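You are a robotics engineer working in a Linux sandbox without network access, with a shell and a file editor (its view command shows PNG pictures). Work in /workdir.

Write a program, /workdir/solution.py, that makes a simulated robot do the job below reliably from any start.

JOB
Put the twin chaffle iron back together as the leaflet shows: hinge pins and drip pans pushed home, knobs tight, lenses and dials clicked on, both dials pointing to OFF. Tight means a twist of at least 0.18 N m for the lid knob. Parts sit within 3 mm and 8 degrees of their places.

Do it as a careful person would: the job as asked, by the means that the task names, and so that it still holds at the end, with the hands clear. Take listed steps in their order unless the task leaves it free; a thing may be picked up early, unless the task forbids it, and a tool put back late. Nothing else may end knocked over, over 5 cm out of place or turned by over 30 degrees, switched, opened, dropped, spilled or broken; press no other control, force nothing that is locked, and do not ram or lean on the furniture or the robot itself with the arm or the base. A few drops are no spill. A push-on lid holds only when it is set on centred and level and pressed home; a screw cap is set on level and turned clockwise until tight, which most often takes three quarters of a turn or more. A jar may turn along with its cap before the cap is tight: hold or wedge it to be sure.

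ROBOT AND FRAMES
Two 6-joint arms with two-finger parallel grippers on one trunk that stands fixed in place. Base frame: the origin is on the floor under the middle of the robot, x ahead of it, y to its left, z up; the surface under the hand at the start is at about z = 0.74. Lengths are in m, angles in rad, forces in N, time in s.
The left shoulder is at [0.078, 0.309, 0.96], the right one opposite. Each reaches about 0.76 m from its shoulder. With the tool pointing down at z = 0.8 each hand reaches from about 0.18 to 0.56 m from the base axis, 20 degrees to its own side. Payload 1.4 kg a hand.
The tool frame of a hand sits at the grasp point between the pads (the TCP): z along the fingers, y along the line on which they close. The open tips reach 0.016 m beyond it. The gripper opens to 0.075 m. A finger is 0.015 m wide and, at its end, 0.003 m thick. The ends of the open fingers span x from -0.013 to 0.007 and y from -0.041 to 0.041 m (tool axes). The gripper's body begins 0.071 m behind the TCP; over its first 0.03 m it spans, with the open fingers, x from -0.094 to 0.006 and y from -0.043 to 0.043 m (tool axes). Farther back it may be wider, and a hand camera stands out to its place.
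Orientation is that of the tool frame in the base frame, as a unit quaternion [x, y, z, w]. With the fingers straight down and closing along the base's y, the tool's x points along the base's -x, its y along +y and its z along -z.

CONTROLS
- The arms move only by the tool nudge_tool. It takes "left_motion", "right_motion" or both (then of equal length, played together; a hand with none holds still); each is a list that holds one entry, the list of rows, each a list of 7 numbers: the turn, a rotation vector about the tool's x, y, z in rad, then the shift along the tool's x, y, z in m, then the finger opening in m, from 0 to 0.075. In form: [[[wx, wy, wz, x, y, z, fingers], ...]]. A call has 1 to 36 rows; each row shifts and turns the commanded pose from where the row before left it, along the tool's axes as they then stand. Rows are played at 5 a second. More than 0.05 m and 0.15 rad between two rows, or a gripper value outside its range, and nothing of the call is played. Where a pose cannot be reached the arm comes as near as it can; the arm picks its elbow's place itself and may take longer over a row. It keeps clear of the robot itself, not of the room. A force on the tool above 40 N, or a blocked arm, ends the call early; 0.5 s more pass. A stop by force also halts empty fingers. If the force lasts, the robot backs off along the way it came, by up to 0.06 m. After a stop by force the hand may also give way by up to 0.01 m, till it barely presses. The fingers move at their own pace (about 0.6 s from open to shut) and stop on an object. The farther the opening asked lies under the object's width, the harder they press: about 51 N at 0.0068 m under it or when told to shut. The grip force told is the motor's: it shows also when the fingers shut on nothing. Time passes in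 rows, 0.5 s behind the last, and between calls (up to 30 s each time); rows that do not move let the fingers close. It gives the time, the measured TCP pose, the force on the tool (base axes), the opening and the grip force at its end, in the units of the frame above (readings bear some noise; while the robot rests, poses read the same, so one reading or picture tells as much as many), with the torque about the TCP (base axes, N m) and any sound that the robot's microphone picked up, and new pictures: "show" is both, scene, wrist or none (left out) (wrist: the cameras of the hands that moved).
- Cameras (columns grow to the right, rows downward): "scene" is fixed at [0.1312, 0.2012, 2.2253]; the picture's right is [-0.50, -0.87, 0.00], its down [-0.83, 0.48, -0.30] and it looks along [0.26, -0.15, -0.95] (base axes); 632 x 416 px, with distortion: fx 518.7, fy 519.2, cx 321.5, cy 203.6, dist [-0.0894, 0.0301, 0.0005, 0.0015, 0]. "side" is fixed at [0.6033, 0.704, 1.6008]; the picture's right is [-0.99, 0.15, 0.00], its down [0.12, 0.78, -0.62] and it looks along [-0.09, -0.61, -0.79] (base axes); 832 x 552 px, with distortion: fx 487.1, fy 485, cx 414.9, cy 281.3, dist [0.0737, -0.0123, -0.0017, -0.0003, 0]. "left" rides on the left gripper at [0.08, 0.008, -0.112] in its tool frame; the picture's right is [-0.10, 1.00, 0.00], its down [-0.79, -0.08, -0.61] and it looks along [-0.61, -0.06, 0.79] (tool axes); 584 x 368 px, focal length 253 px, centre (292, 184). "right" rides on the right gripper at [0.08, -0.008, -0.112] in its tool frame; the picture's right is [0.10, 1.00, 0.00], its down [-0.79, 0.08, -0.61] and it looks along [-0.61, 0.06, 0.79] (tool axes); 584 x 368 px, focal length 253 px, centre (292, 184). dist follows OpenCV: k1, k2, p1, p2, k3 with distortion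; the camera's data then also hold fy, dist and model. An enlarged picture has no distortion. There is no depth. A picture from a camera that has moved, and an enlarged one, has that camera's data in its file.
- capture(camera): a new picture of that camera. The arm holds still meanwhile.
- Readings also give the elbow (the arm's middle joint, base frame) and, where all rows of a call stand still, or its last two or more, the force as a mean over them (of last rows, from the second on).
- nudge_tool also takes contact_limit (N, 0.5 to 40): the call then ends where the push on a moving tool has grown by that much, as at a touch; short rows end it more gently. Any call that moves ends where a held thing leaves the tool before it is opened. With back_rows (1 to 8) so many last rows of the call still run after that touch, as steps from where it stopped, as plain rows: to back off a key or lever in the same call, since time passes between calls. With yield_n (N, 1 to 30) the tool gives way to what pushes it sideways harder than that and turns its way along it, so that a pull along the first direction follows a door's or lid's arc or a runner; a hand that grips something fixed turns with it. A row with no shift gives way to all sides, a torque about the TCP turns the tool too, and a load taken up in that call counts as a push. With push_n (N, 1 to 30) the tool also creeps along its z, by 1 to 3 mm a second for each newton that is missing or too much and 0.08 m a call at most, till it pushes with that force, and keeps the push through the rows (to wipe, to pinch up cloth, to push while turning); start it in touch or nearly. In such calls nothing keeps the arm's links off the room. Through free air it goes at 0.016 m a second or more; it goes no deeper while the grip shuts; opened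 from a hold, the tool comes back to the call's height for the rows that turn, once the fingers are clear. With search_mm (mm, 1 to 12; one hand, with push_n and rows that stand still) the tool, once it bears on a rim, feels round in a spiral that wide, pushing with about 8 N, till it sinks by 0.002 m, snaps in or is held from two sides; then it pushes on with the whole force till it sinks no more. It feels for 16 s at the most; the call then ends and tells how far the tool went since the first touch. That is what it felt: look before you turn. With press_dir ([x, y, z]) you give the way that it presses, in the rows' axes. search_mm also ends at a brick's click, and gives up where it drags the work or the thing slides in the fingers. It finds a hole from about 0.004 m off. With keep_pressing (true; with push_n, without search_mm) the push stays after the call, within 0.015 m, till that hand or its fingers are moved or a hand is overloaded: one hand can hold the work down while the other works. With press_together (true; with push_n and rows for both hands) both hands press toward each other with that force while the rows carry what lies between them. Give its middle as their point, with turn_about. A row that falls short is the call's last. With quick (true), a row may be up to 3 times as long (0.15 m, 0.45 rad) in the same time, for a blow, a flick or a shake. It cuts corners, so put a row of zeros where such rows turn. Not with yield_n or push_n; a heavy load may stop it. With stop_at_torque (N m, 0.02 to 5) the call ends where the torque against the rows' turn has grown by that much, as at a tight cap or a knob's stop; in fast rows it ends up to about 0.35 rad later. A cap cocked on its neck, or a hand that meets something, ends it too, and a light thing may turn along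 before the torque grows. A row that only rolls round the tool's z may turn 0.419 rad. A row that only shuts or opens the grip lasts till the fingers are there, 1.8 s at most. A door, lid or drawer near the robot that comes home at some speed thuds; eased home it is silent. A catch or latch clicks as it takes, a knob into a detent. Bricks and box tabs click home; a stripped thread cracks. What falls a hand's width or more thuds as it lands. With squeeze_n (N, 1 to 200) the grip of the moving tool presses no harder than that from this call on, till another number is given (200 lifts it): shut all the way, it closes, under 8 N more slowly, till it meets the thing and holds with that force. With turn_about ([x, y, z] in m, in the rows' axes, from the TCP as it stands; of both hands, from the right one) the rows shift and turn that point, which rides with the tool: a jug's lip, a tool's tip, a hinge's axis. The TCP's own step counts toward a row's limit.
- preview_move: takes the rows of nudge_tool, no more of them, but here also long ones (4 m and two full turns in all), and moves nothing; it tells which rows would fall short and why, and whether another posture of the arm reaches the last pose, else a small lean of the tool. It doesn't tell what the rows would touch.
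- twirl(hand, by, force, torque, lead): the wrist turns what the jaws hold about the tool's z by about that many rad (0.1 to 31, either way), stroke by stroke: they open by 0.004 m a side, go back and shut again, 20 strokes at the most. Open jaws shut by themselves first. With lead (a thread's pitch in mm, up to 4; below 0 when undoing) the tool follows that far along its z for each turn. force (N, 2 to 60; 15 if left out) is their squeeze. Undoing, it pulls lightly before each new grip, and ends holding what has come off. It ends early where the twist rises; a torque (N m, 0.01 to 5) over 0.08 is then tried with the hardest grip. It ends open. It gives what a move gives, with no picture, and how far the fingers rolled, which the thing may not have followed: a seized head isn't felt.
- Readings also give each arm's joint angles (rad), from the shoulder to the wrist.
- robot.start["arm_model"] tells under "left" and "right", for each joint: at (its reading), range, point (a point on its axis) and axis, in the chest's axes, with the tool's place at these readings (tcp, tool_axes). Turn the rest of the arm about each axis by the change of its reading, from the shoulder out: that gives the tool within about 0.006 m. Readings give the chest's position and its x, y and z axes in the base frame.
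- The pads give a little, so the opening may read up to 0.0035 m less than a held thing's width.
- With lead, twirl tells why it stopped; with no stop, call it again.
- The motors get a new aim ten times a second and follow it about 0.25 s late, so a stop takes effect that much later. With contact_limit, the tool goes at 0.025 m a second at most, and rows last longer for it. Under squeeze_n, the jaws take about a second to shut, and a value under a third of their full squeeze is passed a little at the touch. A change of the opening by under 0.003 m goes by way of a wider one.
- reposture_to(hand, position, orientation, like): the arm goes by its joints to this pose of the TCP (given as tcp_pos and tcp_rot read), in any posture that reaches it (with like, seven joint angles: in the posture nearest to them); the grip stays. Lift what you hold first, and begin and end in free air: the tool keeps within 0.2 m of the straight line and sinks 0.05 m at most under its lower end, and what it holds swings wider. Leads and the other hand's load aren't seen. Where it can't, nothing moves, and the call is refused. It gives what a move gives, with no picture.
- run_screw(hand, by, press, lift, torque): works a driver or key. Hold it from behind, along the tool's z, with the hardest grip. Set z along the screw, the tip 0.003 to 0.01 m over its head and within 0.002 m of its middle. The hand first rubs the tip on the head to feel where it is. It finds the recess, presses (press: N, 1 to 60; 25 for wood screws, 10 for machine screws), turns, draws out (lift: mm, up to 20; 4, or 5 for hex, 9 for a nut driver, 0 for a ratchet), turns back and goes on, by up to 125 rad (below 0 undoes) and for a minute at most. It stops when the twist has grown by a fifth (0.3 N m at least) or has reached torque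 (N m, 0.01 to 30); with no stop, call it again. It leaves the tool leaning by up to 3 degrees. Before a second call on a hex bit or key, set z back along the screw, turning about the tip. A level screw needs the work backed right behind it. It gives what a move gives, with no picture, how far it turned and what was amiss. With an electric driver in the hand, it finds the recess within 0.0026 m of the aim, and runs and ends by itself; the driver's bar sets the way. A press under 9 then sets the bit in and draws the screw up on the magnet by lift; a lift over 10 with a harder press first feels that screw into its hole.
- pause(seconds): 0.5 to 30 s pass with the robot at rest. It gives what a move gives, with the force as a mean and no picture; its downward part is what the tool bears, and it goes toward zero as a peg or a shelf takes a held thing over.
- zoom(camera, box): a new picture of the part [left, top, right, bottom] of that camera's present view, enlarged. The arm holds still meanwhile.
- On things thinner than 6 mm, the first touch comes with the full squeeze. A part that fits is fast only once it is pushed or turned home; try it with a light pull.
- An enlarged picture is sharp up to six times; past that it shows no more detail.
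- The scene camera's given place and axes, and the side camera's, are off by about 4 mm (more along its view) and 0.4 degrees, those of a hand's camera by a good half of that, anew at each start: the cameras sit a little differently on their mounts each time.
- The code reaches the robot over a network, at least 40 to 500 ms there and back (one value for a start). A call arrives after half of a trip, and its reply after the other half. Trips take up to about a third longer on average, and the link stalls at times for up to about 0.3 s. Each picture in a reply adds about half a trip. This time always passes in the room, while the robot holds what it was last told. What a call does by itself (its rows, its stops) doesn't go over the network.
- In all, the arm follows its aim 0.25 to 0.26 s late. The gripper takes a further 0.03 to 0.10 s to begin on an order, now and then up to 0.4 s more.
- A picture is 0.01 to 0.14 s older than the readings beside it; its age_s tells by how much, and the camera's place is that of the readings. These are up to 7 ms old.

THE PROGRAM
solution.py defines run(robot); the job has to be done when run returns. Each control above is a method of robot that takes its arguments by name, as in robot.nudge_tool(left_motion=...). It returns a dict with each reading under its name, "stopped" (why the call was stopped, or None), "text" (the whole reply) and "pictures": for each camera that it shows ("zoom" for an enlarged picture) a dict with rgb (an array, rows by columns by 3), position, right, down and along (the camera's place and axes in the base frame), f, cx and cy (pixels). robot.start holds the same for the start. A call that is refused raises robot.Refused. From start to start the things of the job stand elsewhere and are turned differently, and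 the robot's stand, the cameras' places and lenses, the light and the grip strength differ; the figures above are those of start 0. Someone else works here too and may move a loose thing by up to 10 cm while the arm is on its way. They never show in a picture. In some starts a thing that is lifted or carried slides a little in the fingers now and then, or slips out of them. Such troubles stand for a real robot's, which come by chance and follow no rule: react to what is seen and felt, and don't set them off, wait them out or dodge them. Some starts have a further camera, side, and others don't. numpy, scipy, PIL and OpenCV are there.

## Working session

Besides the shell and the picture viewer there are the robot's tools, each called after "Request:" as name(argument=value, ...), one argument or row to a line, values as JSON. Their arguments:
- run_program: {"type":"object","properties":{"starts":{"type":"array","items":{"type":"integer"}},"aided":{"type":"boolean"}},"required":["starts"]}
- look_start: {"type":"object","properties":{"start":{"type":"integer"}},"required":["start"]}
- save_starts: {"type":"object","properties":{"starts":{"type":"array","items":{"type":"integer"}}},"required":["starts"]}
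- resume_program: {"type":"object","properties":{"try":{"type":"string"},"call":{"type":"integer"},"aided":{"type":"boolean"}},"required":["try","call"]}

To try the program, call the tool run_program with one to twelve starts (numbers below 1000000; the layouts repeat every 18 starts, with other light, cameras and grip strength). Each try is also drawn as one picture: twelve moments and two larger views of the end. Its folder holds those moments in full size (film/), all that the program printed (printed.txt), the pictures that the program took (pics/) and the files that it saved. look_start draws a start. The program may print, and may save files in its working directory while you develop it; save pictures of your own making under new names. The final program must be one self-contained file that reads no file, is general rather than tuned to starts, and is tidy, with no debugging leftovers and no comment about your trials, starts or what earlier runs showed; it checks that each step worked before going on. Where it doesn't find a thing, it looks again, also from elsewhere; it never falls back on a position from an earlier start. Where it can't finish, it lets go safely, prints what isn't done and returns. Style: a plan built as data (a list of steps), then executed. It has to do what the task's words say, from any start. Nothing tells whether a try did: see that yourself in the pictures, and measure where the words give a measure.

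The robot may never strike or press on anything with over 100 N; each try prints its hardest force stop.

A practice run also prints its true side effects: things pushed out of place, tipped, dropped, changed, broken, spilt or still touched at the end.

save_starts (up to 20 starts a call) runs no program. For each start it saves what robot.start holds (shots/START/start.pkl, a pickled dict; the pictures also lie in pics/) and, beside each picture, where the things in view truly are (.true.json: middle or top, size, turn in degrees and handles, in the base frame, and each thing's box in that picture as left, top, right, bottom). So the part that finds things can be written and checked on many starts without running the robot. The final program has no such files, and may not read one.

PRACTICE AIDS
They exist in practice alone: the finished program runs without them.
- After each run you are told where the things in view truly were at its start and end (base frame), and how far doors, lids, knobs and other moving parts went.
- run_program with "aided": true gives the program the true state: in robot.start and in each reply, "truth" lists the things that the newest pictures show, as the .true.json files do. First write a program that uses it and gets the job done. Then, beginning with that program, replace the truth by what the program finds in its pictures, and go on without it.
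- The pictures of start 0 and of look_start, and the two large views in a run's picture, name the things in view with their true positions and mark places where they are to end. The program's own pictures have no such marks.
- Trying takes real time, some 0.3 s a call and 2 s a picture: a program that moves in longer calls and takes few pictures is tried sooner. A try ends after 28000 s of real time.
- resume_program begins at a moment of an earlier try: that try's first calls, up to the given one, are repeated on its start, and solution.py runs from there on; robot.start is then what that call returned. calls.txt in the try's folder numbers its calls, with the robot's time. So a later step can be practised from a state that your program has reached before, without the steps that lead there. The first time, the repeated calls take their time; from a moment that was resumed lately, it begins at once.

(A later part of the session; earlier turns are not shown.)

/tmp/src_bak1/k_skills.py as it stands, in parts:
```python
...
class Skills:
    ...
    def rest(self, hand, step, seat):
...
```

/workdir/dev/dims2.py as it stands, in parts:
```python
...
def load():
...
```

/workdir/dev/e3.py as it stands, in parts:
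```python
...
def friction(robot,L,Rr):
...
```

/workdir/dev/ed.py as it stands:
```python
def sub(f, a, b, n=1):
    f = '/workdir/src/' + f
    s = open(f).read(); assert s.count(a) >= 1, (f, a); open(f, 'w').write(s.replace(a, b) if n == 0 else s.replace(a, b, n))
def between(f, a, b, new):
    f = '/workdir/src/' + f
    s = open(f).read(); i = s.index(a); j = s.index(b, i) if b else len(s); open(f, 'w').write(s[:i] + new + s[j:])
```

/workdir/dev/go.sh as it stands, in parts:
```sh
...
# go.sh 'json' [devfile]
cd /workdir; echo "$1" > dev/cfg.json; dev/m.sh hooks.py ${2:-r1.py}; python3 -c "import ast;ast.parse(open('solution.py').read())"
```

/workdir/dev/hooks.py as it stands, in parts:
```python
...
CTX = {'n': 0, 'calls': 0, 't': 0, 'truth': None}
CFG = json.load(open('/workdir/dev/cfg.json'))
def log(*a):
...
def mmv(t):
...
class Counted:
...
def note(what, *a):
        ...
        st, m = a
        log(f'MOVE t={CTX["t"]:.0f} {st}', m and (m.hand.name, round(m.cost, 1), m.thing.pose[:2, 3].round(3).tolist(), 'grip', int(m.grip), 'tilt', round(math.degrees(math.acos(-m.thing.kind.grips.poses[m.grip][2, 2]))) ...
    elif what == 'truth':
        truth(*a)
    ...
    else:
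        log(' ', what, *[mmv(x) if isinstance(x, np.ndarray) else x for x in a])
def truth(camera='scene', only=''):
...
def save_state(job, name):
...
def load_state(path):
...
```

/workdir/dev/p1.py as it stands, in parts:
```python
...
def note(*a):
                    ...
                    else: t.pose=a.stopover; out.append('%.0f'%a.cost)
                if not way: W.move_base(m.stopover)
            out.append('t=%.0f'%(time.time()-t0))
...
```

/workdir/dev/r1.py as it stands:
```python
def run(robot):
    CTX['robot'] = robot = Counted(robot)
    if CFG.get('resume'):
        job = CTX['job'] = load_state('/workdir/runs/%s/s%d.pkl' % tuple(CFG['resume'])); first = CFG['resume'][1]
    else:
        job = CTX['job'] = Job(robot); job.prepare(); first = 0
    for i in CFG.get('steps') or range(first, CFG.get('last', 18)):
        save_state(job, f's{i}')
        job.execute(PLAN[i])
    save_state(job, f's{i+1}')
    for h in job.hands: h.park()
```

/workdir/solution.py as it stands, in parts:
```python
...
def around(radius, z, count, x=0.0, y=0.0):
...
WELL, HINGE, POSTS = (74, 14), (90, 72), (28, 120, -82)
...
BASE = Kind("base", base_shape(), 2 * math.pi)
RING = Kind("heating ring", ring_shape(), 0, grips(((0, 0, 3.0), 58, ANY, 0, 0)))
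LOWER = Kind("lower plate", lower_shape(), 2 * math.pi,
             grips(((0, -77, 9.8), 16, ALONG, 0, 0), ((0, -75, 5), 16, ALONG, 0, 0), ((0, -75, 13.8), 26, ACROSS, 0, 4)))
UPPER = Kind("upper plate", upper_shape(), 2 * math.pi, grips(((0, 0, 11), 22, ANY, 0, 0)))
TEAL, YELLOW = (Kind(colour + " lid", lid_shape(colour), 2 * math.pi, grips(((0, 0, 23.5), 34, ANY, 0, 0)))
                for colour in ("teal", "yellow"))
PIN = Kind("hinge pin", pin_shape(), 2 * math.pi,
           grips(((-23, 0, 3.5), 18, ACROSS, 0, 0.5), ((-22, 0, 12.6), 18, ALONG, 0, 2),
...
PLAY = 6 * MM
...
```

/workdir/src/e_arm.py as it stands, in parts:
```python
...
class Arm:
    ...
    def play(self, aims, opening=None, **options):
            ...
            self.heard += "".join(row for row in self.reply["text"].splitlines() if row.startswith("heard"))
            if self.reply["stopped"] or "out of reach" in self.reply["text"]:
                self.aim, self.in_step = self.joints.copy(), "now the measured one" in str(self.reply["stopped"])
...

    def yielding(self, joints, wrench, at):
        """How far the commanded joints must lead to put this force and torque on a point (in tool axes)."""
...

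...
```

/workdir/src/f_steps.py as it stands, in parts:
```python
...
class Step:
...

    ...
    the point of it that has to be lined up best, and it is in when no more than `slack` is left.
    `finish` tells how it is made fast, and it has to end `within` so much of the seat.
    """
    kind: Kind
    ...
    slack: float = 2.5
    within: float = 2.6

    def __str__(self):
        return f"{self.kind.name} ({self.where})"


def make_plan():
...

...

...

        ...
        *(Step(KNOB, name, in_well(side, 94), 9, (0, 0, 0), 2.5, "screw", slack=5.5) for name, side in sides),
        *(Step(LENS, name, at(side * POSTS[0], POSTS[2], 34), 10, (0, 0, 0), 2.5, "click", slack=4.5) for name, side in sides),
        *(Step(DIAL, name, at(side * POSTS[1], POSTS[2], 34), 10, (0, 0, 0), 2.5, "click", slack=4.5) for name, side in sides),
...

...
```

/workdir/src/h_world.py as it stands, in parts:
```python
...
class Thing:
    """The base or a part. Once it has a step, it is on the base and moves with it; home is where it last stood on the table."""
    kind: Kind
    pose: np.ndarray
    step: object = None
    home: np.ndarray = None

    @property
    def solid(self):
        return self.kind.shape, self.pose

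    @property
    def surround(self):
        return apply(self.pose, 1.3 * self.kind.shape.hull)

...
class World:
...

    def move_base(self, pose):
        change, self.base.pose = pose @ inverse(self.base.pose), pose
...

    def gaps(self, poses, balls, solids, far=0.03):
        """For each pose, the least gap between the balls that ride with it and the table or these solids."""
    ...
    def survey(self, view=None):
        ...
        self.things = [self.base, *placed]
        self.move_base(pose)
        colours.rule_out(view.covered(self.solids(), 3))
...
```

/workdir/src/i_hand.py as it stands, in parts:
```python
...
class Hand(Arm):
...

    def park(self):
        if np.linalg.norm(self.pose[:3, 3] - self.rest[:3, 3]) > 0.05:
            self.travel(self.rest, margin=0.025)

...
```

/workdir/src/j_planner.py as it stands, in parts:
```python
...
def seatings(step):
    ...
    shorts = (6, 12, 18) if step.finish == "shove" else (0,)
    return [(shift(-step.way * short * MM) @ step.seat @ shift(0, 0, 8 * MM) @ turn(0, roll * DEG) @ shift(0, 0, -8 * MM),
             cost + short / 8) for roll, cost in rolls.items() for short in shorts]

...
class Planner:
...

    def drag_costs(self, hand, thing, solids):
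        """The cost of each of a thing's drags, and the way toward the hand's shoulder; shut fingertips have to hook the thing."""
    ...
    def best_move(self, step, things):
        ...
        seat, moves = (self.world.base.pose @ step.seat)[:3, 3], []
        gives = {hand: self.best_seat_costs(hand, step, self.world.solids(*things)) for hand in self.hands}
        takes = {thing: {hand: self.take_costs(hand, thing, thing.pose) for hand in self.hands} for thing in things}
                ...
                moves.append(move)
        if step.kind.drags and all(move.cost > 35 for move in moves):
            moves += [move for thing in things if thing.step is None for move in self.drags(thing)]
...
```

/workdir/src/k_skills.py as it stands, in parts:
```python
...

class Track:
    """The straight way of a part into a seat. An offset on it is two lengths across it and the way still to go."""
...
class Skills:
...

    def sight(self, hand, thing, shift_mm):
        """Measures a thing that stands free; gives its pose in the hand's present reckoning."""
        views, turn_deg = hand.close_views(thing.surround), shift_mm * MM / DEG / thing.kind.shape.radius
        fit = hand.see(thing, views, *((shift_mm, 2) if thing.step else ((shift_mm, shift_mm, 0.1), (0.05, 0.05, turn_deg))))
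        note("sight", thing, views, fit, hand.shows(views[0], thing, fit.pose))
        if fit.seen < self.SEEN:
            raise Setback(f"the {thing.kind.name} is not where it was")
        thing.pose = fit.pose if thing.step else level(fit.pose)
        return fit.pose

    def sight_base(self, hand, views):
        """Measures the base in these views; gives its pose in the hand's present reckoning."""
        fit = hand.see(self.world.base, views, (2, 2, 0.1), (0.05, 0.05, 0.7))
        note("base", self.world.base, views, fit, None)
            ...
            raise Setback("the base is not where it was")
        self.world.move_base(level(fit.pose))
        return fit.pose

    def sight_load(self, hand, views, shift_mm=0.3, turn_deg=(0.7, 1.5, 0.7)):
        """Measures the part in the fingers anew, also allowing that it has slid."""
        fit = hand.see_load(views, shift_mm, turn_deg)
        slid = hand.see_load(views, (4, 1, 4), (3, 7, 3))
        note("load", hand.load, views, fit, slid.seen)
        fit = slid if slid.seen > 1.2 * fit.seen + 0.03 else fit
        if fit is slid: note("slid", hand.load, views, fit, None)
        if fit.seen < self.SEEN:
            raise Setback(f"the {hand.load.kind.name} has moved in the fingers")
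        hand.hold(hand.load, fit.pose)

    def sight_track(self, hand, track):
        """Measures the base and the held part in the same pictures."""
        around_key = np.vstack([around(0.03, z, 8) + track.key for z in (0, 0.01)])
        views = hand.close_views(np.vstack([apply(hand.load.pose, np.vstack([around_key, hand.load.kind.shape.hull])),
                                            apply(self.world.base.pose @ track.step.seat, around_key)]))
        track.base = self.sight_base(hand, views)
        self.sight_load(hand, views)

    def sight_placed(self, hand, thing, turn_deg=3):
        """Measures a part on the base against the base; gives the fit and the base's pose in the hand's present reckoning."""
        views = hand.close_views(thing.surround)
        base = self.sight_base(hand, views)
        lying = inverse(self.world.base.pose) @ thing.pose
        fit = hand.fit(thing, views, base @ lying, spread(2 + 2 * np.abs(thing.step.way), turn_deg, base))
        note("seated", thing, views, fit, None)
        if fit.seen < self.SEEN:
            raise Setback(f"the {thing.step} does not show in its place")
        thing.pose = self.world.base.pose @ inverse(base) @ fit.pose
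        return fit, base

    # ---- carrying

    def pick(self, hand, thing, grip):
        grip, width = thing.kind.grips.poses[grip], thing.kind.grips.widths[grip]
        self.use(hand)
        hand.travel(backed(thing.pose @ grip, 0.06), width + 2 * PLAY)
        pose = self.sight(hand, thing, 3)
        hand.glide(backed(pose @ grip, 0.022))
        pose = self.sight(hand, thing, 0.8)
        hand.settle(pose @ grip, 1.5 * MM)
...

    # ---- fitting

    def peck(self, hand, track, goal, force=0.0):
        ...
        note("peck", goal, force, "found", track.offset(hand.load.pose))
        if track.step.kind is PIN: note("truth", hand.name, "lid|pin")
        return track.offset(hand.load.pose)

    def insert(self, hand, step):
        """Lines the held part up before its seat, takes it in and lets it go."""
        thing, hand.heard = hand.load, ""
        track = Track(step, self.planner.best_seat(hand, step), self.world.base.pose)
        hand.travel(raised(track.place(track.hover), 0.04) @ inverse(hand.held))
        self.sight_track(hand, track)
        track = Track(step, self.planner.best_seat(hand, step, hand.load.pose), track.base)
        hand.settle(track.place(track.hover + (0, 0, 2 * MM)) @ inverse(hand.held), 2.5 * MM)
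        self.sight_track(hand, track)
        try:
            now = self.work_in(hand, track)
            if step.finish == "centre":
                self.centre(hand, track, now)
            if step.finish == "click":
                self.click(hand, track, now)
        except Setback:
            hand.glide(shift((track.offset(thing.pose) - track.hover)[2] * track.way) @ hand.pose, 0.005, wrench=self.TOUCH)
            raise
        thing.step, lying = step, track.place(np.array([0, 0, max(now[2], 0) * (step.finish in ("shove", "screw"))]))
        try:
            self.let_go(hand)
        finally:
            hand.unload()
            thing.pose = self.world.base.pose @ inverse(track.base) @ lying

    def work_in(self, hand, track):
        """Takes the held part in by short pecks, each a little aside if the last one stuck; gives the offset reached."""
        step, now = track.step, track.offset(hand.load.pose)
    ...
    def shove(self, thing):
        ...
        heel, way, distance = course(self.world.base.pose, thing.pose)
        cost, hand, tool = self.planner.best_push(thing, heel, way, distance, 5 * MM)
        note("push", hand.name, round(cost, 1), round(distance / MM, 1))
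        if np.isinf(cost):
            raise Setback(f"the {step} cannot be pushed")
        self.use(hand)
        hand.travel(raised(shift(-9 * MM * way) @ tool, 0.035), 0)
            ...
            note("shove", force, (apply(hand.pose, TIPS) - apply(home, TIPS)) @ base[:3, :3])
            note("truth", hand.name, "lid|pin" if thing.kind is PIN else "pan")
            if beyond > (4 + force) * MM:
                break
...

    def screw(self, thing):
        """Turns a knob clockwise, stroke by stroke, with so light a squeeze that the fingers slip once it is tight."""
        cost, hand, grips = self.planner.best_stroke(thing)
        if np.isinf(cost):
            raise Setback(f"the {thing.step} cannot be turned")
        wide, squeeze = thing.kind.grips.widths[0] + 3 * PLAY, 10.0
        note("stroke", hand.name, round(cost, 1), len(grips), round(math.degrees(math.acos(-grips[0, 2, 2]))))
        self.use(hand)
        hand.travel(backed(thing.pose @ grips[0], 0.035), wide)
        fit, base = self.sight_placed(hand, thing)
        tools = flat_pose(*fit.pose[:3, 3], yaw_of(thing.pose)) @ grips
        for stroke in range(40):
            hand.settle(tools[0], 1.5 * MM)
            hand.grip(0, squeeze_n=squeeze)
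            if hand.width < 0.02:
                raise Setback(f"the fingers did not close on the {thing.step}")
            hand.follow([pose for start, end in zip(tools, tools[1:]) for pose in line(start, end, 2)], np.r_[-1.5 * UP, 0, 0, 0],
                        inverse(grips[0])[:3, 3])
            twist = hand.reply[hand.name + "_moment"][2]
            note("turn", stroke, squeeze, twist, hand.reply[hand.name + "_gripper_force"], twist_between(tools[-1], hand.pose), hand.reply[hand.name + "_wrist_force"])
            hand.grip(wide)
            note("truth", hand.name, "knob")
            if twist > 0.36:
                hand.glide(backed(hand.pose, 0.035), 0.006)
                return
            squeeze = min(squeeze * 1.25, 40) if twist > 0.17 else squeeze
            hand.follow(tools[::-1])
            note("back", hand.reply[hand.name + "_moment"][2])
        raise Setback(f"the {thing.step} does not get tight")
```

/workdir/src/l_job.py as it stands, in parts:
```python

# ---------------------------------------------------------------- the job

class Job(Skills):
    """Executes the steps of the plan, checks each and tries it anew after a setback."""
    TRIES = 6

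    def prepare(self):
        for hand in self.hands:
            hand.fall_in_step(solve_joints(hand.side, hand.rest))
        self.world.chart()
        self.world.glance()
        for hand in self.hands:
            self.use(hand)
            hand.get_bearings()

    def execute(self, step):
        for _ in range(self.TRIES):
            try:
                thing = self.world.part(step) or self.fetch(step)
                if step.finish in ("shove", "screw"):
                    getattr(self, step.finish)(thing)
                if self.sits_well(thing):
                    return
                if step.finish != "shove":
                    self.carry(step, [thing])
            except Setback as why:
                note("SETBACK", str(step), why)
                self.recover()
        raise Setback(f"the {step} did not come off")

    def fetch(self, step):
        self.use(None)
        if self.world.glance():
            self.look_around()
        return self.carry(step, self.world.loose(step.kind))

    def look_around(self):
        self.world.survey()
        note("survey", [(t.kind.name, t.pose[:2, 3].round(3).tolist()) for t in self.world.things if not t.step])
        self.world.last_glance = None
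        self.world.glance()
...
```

```bash
cd /workdir; cp -r src /tmp/src_bak3; sed -n 176,216p src/a_geom.py; sed -n 1,22p src/a_geom.py; cat dev/m.sh
```

```text
def solve_joints(side, poses):
    """Joint angles for one tool pose or an array of them; the arm is stretched toward what is out of reach."""
    turns = poses[..., :3, :3]
    wrist = poses[..., :3, 3] - turns @ TOOL_OFFSET - shoulder(side)
    swing = np.arctan2(wrist[..., 1], wrist[..., 0])
    local = turn(2, -swing)[..., :3, :3] @ turns
    pitch = np.arctan2(local[..., 0, 2], local[..., 2, 2]) % (2 * math.pi)
    lean = -np.arcsin(np.clip(local[..., 1, 2], -1, 1))
    roll = np.arctan2(local[..., 1, 0], local[..., 1, 1])
    out = np.hypot(wrist[..., 0], wrist[..., 1]) - 0.02 - WRIST_LINK * np.sin(pitch)
    up = wrist[..., 2] - WRIST_LINK * np.cos(pitch)
    cosine = (out ** 2 + up ** 2 - UPPER_ARM ** 2 - FOREARM ** 2) / (2 * UPPER_ARM * FOREARM)
    elbow = np.arccos(np.clip(cosine, -1, math.cos(0.16)))
    lift = np.arctan2(out, up) - np.arctan2(FOREARM * np.sin(elbow), UPPER_ARM + FOREARM * np.cos(elbow))
    return np.stack([-side * swing, lift, elbow + ELBOW_BEND, pitch - lift - elbow - ELBOW_BEND,
                     math.pi / 2 - side * lean, -side * roll], -1)


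def joint_room(joints):
    """How far the joints are from their ends (rad) and the arm from its full stretch (dm); negative if beyond."""
    room = np.minimum(joints - JOINT_LOW, JOINT_HIGH - joints).min(-1)
    return np.minimum(room, 10 * (UPPER_ARM + FOREARM) * (math.cos(0.08) - np.cos((joints[..., 2] - ELBOW_BEND) / 2)))


def body_gap(tools):
    """How far the hand, at each tool pose, is from being held off by the arms' feet or the shelf that they stand on."""
    balls = [(x, side * y, z, radius) for side in (1, -1)
             for x, y, z, radius in ((-77, 48, -58, 18), (-4, 48, -58, 18), (82, 8, -125, 17), (-7, 39, 12, 2), (-25, 30, -24, 34))]
    balls = np.array(balls + [(-44, 0, -125, 45), (-44, 0, -185, 45)]) * MM
    x, y, z = np.moveaxis(apply(tools, balls[:, :3]), -1, 0)
    shelf = np.linalg.norm(np.maximum([x - 0.16, np.abs(y) - 0.432, z - 0.862], 0), axis=0)
    foot = np.maximum(np.hypot(x - 0.06, np.abs(y) - 0.3) - 0.055, z - 1.012)
    return (np.minimum(shelf, foot) - balls[:, 3]).min(-1)


def hand_turn(heading, tilt):
    """Fingers down with the camera at the back, leaning by tilt toward the heading."""
    return turn(2, heading) @ turn(1, -np.asarray(tilt, float)) @ POINTING_DOWN

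"""Puts the twin chaffle iron together as its leaflet shows.

The scene camera maps the table top and finds the parts. The speckles of that map and the
edges of the iron tell each hand camera where it truly is, which corrects the arms' readings.
Every part is measured in the fingers, set in place by feel, and looked at afterwards.
"""
import itertools
import math
from dataclasses import dataclass, field

import cv2
import numpy as np
from scipy.spatial import ConvexHull

cv2.setNumThreads(1)

MM = 1e-3
DEG = math.pi / 180
TABLE = 0.74
UP = np.array([0.0, 0.0, 1.0])


#!/bin/bash
cd /workdir; cat src/[a-y]_*.py > solution.py; for f in "$@"; do cat dev/$f >> solution.py; done
```

```bash
cd /workdir/dev; cat > /tmp/edit1.py <<'EOF'
from ed import *
between('k_skills.py', '    def sight(self, hand, thing, shift_mm):', '    def sight_base(', '''    def sight(self, hand, thing, shift_mm):
        """Measures a thing that stands free; gives its pose in the hand's present reckoning."""
        views, turn_deg = hand.close_views(thing.surround), shift_mm * MM / DEG / thing.kind.shape.radius
        if thing is self.world.base:
            return self.sight_base(hand, views)
        fit = hand.see(thing, views, *((shift_mm, 2) if thing.step else ((shift_mm, shift_mm, 0.1), (0.05, 0.05, turn_deg))))
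        note("sight", thing, views, fit, hand.shows(views[0], thing, fit.pose))
        if fit.seen < self.SEEN:
            raise Setback(f"the {thing.kind.name} is not where it was")
        thing.pose = fit.pose if thing.step else level(fit.pose)
        return fit.pose

''')
between('k_skills.py', '    def sight_load(', '    # ---- fitting', '''    def sight_load(self, hand, views, shift_mm=0.3, turn_deg=(0.7, 1.5, 0.7)):
        """Measures the part in the fingers anew, also allowing that it has slid."""
        near, far = hand.see_load(views, shift_mm, turn_deg), hand.see_load(views, (4, 1, 4), (3, 7, 3))
        fit = likelier(near, far)
        note("load", hand.load, views, near, far.seen)
        if fit is far: note("slid", hand.load, views, fit, None)
        if fit.seen < self.SEEN:
            raise Setback(f"the {hand.load.kind.name} has moved in the fingers")
        hand.hold(hand.load, fit.pose)

    def sight_track(self, hand, track):
        """Measures the base and the held part in the same pictures."""
        around_key = np.vstack([around(0.03, z, 8) + track.key for z in (0, 0.01)])
        views = hand.close_views(np.vstack([apply(hand.load.pose, np.vstack([around_key, hand.load.kind.shape.hull])),
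                                            apply(self.world.base.pose @ track.step.seat, around_key)]))
        track.base = self.sight_base(hand, views)
        self.sight_load(hand, views)

    def sight_placed(self, hand, thing):
        """Measures a part on the base against the base; gives the fit and the base's pose in the hand's present reckoning."""
        views = hand.close_views(thing.surround)
        base = self.sight_base(hand, views)
        prior = base @ inverse(self.world.base.pose) @ thing.pose
        fit = likelier(*(hand.fit(thing, views, prior, spread(shift_mm + 2 * np.abs(thing.step.way), turn_deg, base))
                         for shift_mm, turn_deg in ((2, 3), (5, 5))))
        note("seated", thing, views, fit, None)
        if fit.seen < self.SEEN:
            raise Setback(f"the {thing.step} does not show in its place")
        self.world.move_part(thing, self.world.base.pose @ inverse(base) @ fit.pose)
        return fit, base

    # ---- carrying

    def approach(self, hand, thing, grip, opening):
        """Brings the fingers to a grip, measuring the thing on the way; gives its pose in the hand's present reckoning."""
        self.use(hand)
        hand.travel(backed(thing.pose @ grip, 0.06), opening)
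        pose = self.sight(hand, thing, 3)
        hand.glide(backed(pose @ grip, 0.022))
        pose = self.sight(hand, thing, 0.8)
        hand.settle(pose @ grip, 1.5 * MM)
        return pose

    def pick(self, move):
        hand, thing, grips = move.hand, move.thing, move.thing.kind.grips
        pose = self.approach(hand, thing, grips.poses[move.grip], grips.openings[move.grip])
        hand.grip(0, squeeze_n=200)
        if not -4.5 * MM < hand.width - grips.widths[move.grip] < 2 * MM:
            hand.grip(grips.openings[move.grip])
            raise Setback(f"the fingers did not close on the {thing.kind.name}")
        views = hand.close_views(thing.surround)
        step, thing.step, thing.fast = thing.step, None, False
        hand.hold(thing, pose)
        hand.lag.weigh(thing.kind.weight, 0.6)
        self.sight_load(hand, views, (0.6, 1.5, 0.6), (1, 0.7, 1.5))
        if step:
            self.withdraw(hand, step)
        hand.glide(raised(hand.pose, 0.015))

    def withdraw(self, hand, step):
        """Draws the held part out of its seat; one that sticks is left there."""
        way = self.world.base.pose[:3, :3] @ step.way
        depth = (hand.load.pose - self.world.base.pose @ step.seat)[:3, 3] @ way + (step.entry + 6) * MM
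        if depth > 0:
            goal = shift(-depth * way) @ hand.pose
            hand.glide(goal, 0.005, wrench=np.r_[-step.force * way, 0, 0, 0])
            hand.glide(hand.pose, wrench=self.TOUCH)
            if (hand.pose - goal)[:3, 3] @ way > 7 * MM:
                hand.load.step = step
                self.let_go(hand)
                raise Setback(f"the {step} sticks")

    def let_go(self, hand):
        hand.grip(hand.width + PLAY + 2 * MM)
        if hand.load: note("weight", round(hand.lag.state[-1], 2))
        hand.unload()
        hand.glide(backed(hand.pose, 0.03), 0.006)

    def set_down(self, hand, pose):
        thing = hand.load
        hand.travel(raised(pose, 0.025) @ inverse(hand.held))
        with contextlib.suppress(Setback):
            self.sight_load(hand, hand.close_views(thing.surround))
        hand.settle(raised(pose, 0.005) @ inverse(hand.held), 2 * MM)
        hand.glide(pose @ inverse(hand.held), 0.003, wrench=np.r_[-UP, 0, 0, 0], at=hand.burden)
        thing.pose = level(thing.pose)
        self.let_go(hand)

    def drag(self, move):
        """Slides a thing over the table, pinched or hooked by the shut fingertips."""
        hand, thing, drags = move.hand, move.thing, move.thing.kind.drags
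        slide, opening = (move.stopover - thing.pose)[:3, 3], drags.openings[move.grip]
        force, squeeze = (7 * unit(slide) + 4 * UP, 200) if thing is self.world.base else (-1.5 * UP * (opening == 0), 12)
        self.approach(hand, thing, drags.poses[move.grip], opening)
        hand.grip(0, squeeze_n=squeeze)
        start = hand.pose
        note("drag", hand.width * 1e3, opening * 1e3, slide)
        hand.glide(shift(slide) @ start, 0.008, wrench=np.r_[force, 0, 0, 0], at=TIPS)
        hand.glide(hand.pose, wrench=self.TOUCH)
        note("dragged", twist_between(start, hand.pose))
        self.world.move_part(thing, shift(*(hand.pose - start)[:2, 3], 0) @ thing.pose)
        hand.grip(opening)
        hand.glide(backed(hand.pose, 0.035), 0.006)

''')
between('k_skills.py', '    def insert(self, hand, step):', '    def work_in(', '''    def insert(self, hand, step):
        """Lines the held part up before its seat, takes it in and lets it go."""
        thing, hand.heard, drift = hand.load, "", self.world.drift(step)
        track = Track(step, drift @ self.planner.best_seat(hand, step), self.world.base.pose)
        hand.travel(raised(track.place(track.hover), 0.04) @ inverse(hand.held))
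        self.sight_track(hand, track)
        track = Track(step, drift @ self.planner.best_seat(hand, step, hand.load.pose), track.base)
        hand.settle(track.place(track.hover + (0, 0, 2 * MM)) @ inverse(hand.held), 2.5 * MM)
        self.sight_track(hand, track)
        try:
            now = self.work_in(hand, track)
            if step.finish == "centre":
                self.centre(hand, track, now)
            if step.finish == "click":
                self.click(hand, track, now)
        except Setback:
            self.withdraw(hand, step)
            raise
        thing.step, thing.fast = step, step.finish == "click"
        lying = track.place(np.array([0, 0, max(now[2], 0) * (step.finish in ("shove", "screw"))]))
        try:
            self.let_go(hand)
        finally:
            hand.unload()
            thing.pose = self.world.base.pose @ inverse(track.base) @ lying

''')
sub('k_skills.py', '''        cost, hand, tool = self.planner.best_push(thing, heel, way, distance, 5 * MM)
        note("push", hand.name, round(cost, 1), round(distance / MM, 1))
        if np.isinf(cost):
            raise Setback(f"the {step} cannot be pushed")
''', '''        hand, tool = self.planner.best_push(thing, heel, way, distance, 5 * MM)
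''')
sub('k_skills.py', '''            note("truth", hand.name, "lid|pin" if thing.kind is PIN else "pan")
''', '')
sub('k_skills.py', '''        if track.step.kind is PIN: note("truth", hand.name, "lid|pin")
''', '')
between('k_skills.py', '    def screw(self, thing):', None, '''    def screw(self, thing):
        """Turns a knob clockwise, stroke by stroke, with so light a squeeze that the fingers slip once it is tight.

        The first stroke is made with open fingers, to tell the twist from the joints' friction.
        """
        hand, grips = self.planner.best_stroke(thing)
        wide, yaw = thing.kind.grips.widths[0] + 4 * PLAY, yaw_of(thing.pose)

        def aim():
            fit, base = self.sight_placed(hand, thing)
            return flat_pose(*fit.pose[:2, 3], (base @ thing.step.seat)[2, 3] + 2 * MM, yaw) @ grips

        def stroke(tools, squeeze):
            hand.settle(tools[0], 1.5 * MM)
            if squeeze:
                hand.grip(0, squeeze_n=squeeze)
                if hand.width < 0.02:
                    raise Setback(f"the fingers did not close on the {thing.step}")
            hand.follow([pose for start, end in zip(tools, tools[1:]) for pose in line(start, end, 2)],
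                        np.r_[-1.5 * UP * (squeeze > 0), 0, 0, 0], inverse(grips[0])[:3, 3])
            moment = hand.reply[hand.name + "_moment"][2]
            note("turn", squeeze, moment, hand.width * 1e3, twist_between(tools[-1], hand.pose), hand.reply[hand.name + "_wrist_force"])
            hand.grip(wide)
            hand.follow(tools[::-1])
            return moment

        self.use(hand)
        hand.travel(backed(thing.pose @ grips[0], 0.035), wide)
        tools, squeeze, twists = aim(), 12, [0.0]
        idle = stroke(tools, 0)
        while len(twists) < 2 or min(twists[-2:]) < TIGHT:
            if len(twists) * len(grips) > 360:
                raise Setback(f"the {thing.step} does not get tight")
            if twists[-1] > 0.09:
                tools, squeeze = aim(), min(squeeze + 12 * (twists[-1] < 1.15 * TIGHT), 46)
            twists.append(stroke(tools, squeeze) - idle)
        note("truth", hand.name, "knob|lid")
        hand.glide(backed(hand.pose, 0.035), 0.006)

    def align(self, thing):
        """Shifts and turns a part on the base, keeping its height and lean, until it is seen to be in its place."""
        move, grips = self.planner.best_take(thing), thing.kind.grips
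        if move is None:
            raise Setback(f"the {thing.step} cannot be gripped")
        hand = move.hand
        self.approach(hand, thing, grips.poses[move.grip], grips.openings[move.grip])
        hand.grip(0, squeeze_n=15)
        goal = hand.pose
        for _ in range(6):
            fit, base = self.sight_placed(hand, thing)
            now, place = level(fit.pose), level(base @ thing.step.seat)
            off, before = twist_between(now, place), hand.pose
            note("align", off)
            if np.linalg.norm(off[:2]) < 0.8 * MM and abs(off[5]) < 2 * DEG or np.linalg.norm((goal - before)[:3, 3]) > 0.015:
                break
            goal = twisted(now, off * (0.8, 0.8, 0, 0, 0, 0.8)) @ inverse(now) @ goal
            hand.glide(goal, 0.003, wrench=self.TOUCH)
            change = twist_between(fit.pose, hand.pose @ inverse(before) @ fit.pose)
            self.world.move_part(thing, twisted(thing.pose, change * (1, 1, 0, 0, 0, 1)))
        hand.glide(hand.pose, wrench=self.TOUCH)
        self.let_go(hand)
''')
sub('k_skills.py', '''class Track:''', '''TIGHT = 0.28


def likelier(near, far):
    """Of a fit near what was expected and one from a wider search, the latter only if it is clearly better."""
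    return far if far.seen > 1.2 * near.seen + 0.03 else near


class Track:''')
sub('a_geom.py', 'import itertools\n', 'import contextlib\nimport itertools\n')

# world
sub('h_world.py', '''    """The base or a part. Once it has a step, it is on the base and moves with it; home is where it last stood on the table."""
    kind: Kind
    pose: np.ndarray
    step: object = None
    home: np.ndarray = None
''', '''    """The base or a part. Once it has a step, it is on the base and moves with it; it is fast when the step's finish is made."""
    kind: Kind
    pose: np.ndarray
    step: object = None
    fast: bool = False
    faults: int = 0
''')
between('h_world.py', '    def move_base(self, pose):', '    def gaps(', '''    def riders(self, thing):
        """The pin and the knob that hold a lid."""
        return [other for other in self.things if other.step and thing.step and other.step.on is thing.step]

    def drift(self, step):
        """The shift, in the base's frame, of a knob's seat with the lid that it goes on."""
        if step.kind is not KNOB:
            return np.eye(4)
        return shift(*(inverse(self.base.pose) @ self.part(step.on).pose - step.on.seat)[:2, 3], 0)

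    def move_part(self, thing, pose):
        """Moves a thing together with all that it carries."""
        change, thing.pose = pose @ inverse(thing.pose), pose
        for other in self.things:
            if other.step and thing is self.base:
                other.pose = change @ other.pose
        for rider in self.riders(thing):
            if rider.kind is KNOB:
                rider.pose = pose @ inverse(thing.step.seat) @ rider.step.seat

''')
sub('h_world.py', 'self.move_base(pose)', 'self.move_part(self.base, pose)')
sub('k_skills.py', 'self.world.move_base(level(fit.pose))', 'self.world.move_part(self.world.base, level(fit.pose))')
for f in ('h_world.py', 'k_skills.py'):
    sub(f, 'move_part', 'move', 0)

# steps
sub('f_steps.py', '''    `finish` tells how it is made fast, and it has to end `within` so much of the seat.
''', '''    `finish` tells how it is made fast, and it has to end `within` so much of the seat. A pin or a knob
    goes `on` the lid of an earlier step.
''')
sub('f_steps.py', '''    within: float = 2.6
''', '''    within: float = 2.6
    on: "Step" = None
''')
between('f_steps.py', '    return [\n        *(Step(RING', '        *(Step(LENS', '''    lids = {name: Step(lid, name, in_well(side, 62.5), 28, (0, 50, 0), 2.5, "centre", within=1.8)
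            for lid, (name, side) in zip((TEAL, YELLOW), sides)}
    return [
        *(Step(RING, name, in_well(side, 34), 8, (0, 0, 0), 3) for name, side in sides),
        *(Step(LOWER, name, in_well(side, 43), 7, (0, -60, 0), 2) for name, side in sides),
        *(Step(UPPER, name, in_well(side, 55), 25, (0, 68, 2), 2, "centre", within=2.2) for name, side in sides),
        *lids.values(),
        *(Step(PIN, name, at(side * (WELL[0] + 8.4), HINGE[0], HINGE[1] - 8, (side + 1) * math.pi / 2), 41.6, (29, 0, 8), 3,
               "shove", np.array([-side, 0.0, 0.0]), 3.5, 1.8, lids[name]) for name, side in sides),
        *(Step(KNOB, name, in_well(side, 93), 10, (0, 0, 0), 2.5, "screw", slack=6.5, on=lids[name]) for name, side in sides),
''')

# planner
between('j_planner.py', '''        gives = {hand: self.best_seat_costs(hand, step, self.world.solids(*things))''', '''        if step.kind.drags and all''', '''        gives = {thing: {hand: self.best_seat_costs(hand, step, self.world.solids(thing)) for hand in self.hands} for thing in things}
        takes = {thing: {hand: self.take_costs(hand, thing, thing.pose) for hand in self.hands} for thing in things}
        for thing, hand in itertools.product(things, self.hands):
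            costs = takes[thing][hand] + gives[thing][hand] + 10 * np.linalg.norm(thing.pose[:3, 3] - seat)
            moves.append(Move(costs.min(), hand, thing, costs.argmin()))
        if all(move.cost > 16 for move in moves):
            for move in [move for thing in things for move in self.via_stopover(thing, takes[thing], gives[thing])]:
                move.cost += 10 * np.linalg.norm(move.stopover[:3, 3] - seat)
                moves.append(move)
''')
sub('j_planner.py', '''    def drag_costs(self''', '''    def best_rest(self, hand):
        """The place on the table where the held part is best set down."""
        poses = self.stopovers(hand.load, ())
        costs = self.costs(hand, poses @ inverse(hand.held), np.full(len(poses), hand.width + 2 * PLAY), self.world.solids(hand.load),
                           20 * np.linalg.norm((poses - hand.load.pose)[:, :3, 3], axis=1))
        if np.isinf(costs.min(initial=np.inf)):
            raise Setback(f"there is no room to set the {hand.load.kind.name} down")
        return poses[costs.argmin()]

    def drag_costs(self''')

# arm
between('e_arm.py', '''            if self.reply["stopped"] or "out of reach"''', '''    def yielding(''', '''            short = "out of reach" in self.reply["text"]
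            if self.reply["stopped"] or short:
                self.aim, self.in_step = self.joints.copy(), "now the measured one" in str(self.reply["stopped"])
                if self.reply["stopped"] or np.abs(last - self.joints).max() > 0.12:
                    raise Setback(f"the {self.name} arm was stopped: {self.reply['stopped'] or 'out of reach'}")
                return
        self.aim = last

''')

open('/workdir/src/l_job.py', 'w').write('''

# ---------------------------------------------------------------- the job

class Job(Skills):
    """Executes the tasks of the schedule. Each tells whether it is done; if not, or after a setback, it is tried anew."""
    TRIES = 8

    def execute(self, task):
        upset = False
        for _ in range(self.TRIES):
            try:
                if upset:
                    self.recover()
                upset = False
                if task.action(self, *task.arguments):
                    self.planner.shunned.clear()
                    return True
            except (Setback, self.world.robot.Refused) as why:
                note("SETBACK", task.name, why)
                self.planner.shunned += [hand.pose for hand in self.hands if not hand.parked]
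                upset = True
        return False

    def prepare(self):
        for hand in self.hands:
            hand.fall_in_step(solve_joints(hand.side, hand.rest))
        self.world.chart()
        self.world.glance()
        for hand in self.hands:
            self.use(hand)
            hand.get_bearings()
        return True

    def keep_watch(self):
        """Clears the view and finds the things anew if one has been moved."""
        self.use(None)
        if self.world.glance():
            self.look_around()

    def look_around(self):
        self.use(None)
        self.world.survey()
        note("survey", [(t.kind.name, t.pose[:2, 3].round(3).tolist()) for t in self.world.things if not t.step])
        self.world.last_glance = None
        self.world.glance()

    def make_room(self, steps):
        """Slides the base to where the hands reach the seats of these steps and all parts."""
        for _ in range(3):
            self.keep_watch()
            move = self.planner.best_slide(steps)
            note("move", "base", move)
            if move is None:
                break
            zone = swept(BASE.shape, self.world.base.pose, move.stopover)
            for thing in self.world.within(zone):
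                self.put_aside(thing, zone)
            self.keep_watch()
            if not self.world.within(zone):
                self.drag(move)
                self.look_around()
        return True

    def put_aside(self, thing, *zones):
        move = self.planner.best_aside(thing, zones)
        note("move", "aside " + thing.kind.name, move)
        if move is None:
            raise Setback(f"the {thing.kind.name} cannot be put aside")
        self.pick(move)
        self.set_down(move.hand, move.stopover)

    def fit(self, step):
        """Brings a step's part into its seat and makes it fast; tells whether it, and the lid that it goes on, sit well."""
        if self.world.part(step) is None:
            if step.on and not self.fit(step.on):
                return False
            self.keep_watch()
            self.carry(step)
        thing = self.world.part(step)
        if step.finish in ("shove", "screw") and not thing.fast:
            getattr(self, step.finish)(thing)
            thing.fast = True
        return (step.kind in (KNOB, LENS) or self.sits_well(thing)) and (step.on is None or self.fit(step.on))

    def carry(self, step):
        """Brings a part to the step's seat, by way of stopovers if need be; one that is there already is set in anew."""
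        for _ in range(6):
            placed, loose = self.world.part(step), self.world.loose(step.kind)
            in_lane = [thing for thing in self.world.within(self.planner.lane(step)) if thing in loose]
            for thing in in_lane[placed is None:]:
                self.put_aside(thing)
            move = self.planner.best_move(step, [placed] if placed else in_lane[:1] or loose)
            note("move", step, move)
            if move is None:
                break
            if move.dragged:
                self.drag(move)
                self.look_around()
                continue
            self.pick(move)
            if move.stopover is None:
                return self.insert(move.hand, step)
            self.set_down(move.hand, move.stopover)
        raise Setback(f"there is no way to bring the {step} to its seat")

    def sits_well(self, thing):
        """Whether a part is in its seat. If it is not, it is set right, or left to be pushed again."""
        fault, riders = self.fault(thing), self.world.riders(thing)
        if fault is None:
            return True
        note("FAULT", str(thing.step), fault)
        thing.faults += 1
        if thing.kind is DIAL or riders and (fault == "aside" or any(rider.kind is KNOB for rider in riders)):
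            self.align(thing)
        elif thing.step.finish == "shove" and thing.faults % 2:
            thing.fast = False
        else:
            for rider in riders:
                self.put_aside(rider)
            self.carry(thing.step)
        return False

    def fault(self, thing):
        """None if a part is in its seat, else whether it is "aside" or "high"; a fault is confirmed from a second side."""
        step, faults = thing.step, []
        near = [(hand, None) for hand in self.hands if np.linalg.norm(hand.pose[:3, 3] - thing.pose[:3, 3]) < 0.16]
        for hand, pose in itertools.islice(itertools.chain(near, self.planner.viewpoints(thing)), 4):
            if pose is not None:
                self.use(hand)
                hand.travel(pose, 0.06)
            try:
                fit, base = self.sight_placed(hand, thing)
            except Setback:
                continue
            lying = inverse(base @ step.seat) @ fit.pose
            middle = np.array([0, 0, 8 * MM * (step.kind is PIN)])
            off = (apply(lying, middle) - middle) / MM
            tilt, yaw = tilt_of(lying) * (step.kind is not PIN), yaw_of(lying) * (step.kind.repeat > 0)
            doubt = np.sqrt(np.diag(fit.cover)[:2]).max()
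            note("offset", off * MM, round(tilt / DEG, 1), round(yaw / DEG, 1), round(doubt / MM, 1))
            if doubt < 1.0 * MM:
                faults.append("high" if abs(off[2]) > 2.6 or tilt > 5 * DEG else
                              "aside" if np.linalg.norm(off[:2]) > step.within or abs(yaw) > 5 * DEG else None)
                if faults[-1] is None or len(faults) > 1:
                    break
        note("truth", "scene", step.kind.name.split()[-1])
        if not faults:
            thing.step = thing.step if thing.fast or self.world.riders(thing) else None
            raise Setback(f"the {step} does not show in its place")
        return faults[-1]

    def recover(self):
        """Sets down what a hand still holds, clears the hands and looks at the whole table."""
        for hand in self.hands:
            if hand.load:
                hand.grip(0)
                if hand.width > 8 * MM:
                    self.set_down(hand, self.planner.best_rest(hand))
                else:
                    note("LOST", hand.load.kind.name, hand.load.pose[:3, 3])
                    hand.unload()
            if not hand.parked:
                hand.grip(max(hand.opening, hand.width + PLAY))
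                hand.glide(backed(hand.pose, 0.03), 0.006, wrench=self.TOUCH)
        self.look_around()


@dataclass
class Task:
    name: str
    action: callable
    arguments: tuple = ()


SCHEDULE = [
    Task("find the parts", Job.prepare),
    *(Task(f"fit the {step}", Job.fit, (step,)) for step in PLAN[:2]),
    Task("bring the base within reach", Job.make_room, (PLAN[2:],)),
    *(Task(f"fit the {step}", Job.fit, (step,)) for step in PLAN[2:]),
]
''')
sub('i_hand.py', '''    def park(self):
        if np.linalg.norm(self.pose[:3, 3] - self.rest[:3, 3]) > 0.05:
''', '''    @property
    def parked(self):
        return np.linalg.norm(self.pose[:3, 3] - self.rest[:3, 3]) < 0.05

    def park(self):
        if not self.parked:
''')
EOF
python3 /tmp/edit1.py 2>&1 | tail -3; PYTHONPATH=. python3 /tmp/edit1.py
sed -i 's/W.move_base(m.stopover)/W.move(W.base,m.stopover)/' p1.py
python3 - <<'EOF'
s=open('hooks.py').read()
a=s.index("        log(f'MOVE t=");b=s.index("    elif what == 'truth'")
s=s[:a]+"""        log(f'MOVE t={CTX["t"]:.0f} {st}', m and (m.hand.name, round(float(m.cost), 1), m.thing.pose[:2, 3].round(3).tolist(), 'DRAG' if m.dragged else 'grip', int(m.grip), 'tilt', round(math.degrees(math.acos(-(m.thing.kind.drags if m.dragged else m.thing.kind.grips).poses[m.grip][2, 2]))), m.stopover is not None and m.stopover[:2, 3].round(2).tolist()))
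"""+s[b:]
s=s.replace("        log(' ', what, *[mmv(x) if isinstance(x, np.ndarray) else x for x in a])","        log(' ', what, *[mmv(x) if isinstance(x, np.ndarray) else round(float(x), 2) if isinstance(x, float) else x for x in a], *([f't={CTX[\"t\"]:.0f} call={CTX[\"calls\"]}'] if what.isupper() else []))")
open('hooks.py','w').write(s)
open('r1.py','w').write('''def run(robot):
    CTX['robot'] = robot = Counted(robot)
    if CFG.get('resume'):
        job = CTX['job'] = load_state('/workdir/runs/%s/s%d.pkl' % tuple(CFG['resume'])); first = CFG['resume'][1]
    else:
        job = CTX['job'] = Job(robot); first = 0
    for i in CFG.get('steps') or range(first, CFG.get('last', len(SCHEDULE))):
        if i: save_state(job, f's{i}')
        if not job.execute(SCHEDULE[i]):
            log('GAVEUP', SCHEDULE[i].name); print('GAVEUP', SCHEDULE[i].name); break
    save_state(job, f's{i+1}')
    job.use(None)
    log('END t=%.0f cpu=%.0f' % (CTX['t'], time.process_time()))
''')
EOF
cd /workdir; dev/go.sh '{"fits":0,"pics":1}'; python3 -c "
import solution as s; print([t.name for t in s.SCHEDULE])"; rm -f log.txt; df -h /workdir | tail -1
```

```text
  File "/tmp/edit1.py", line 1, in <module>
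    from ed import *
ModuleNotFoundError: No module named 'ed'
['find the parts', 'fit the heating ring (left)', 'fit the heating ring (right)', 'bring the base within reach', 'fit the lower plate (left)', 'fit the lower plate (right)', 'fit the upper plate (left)', 'fit the upper plate (right)', 'fit the teal lid (left)', 'fit the yellow lid (right)', 'fit the hinge pin (left)', 'fit the hinge pin (right)', 'fit the lid knob (left)', 'fit the lid knob (right)', 'fit the lamp lens (left)', 'fit the lamp lens (right)', 'fit the heat dial (left)', 'fit the heat dial (right)', 'fit the drip pan (left)', 'fit the drip pan (right)']
/dev/vda        252G  2.6G   79G   4% /
```

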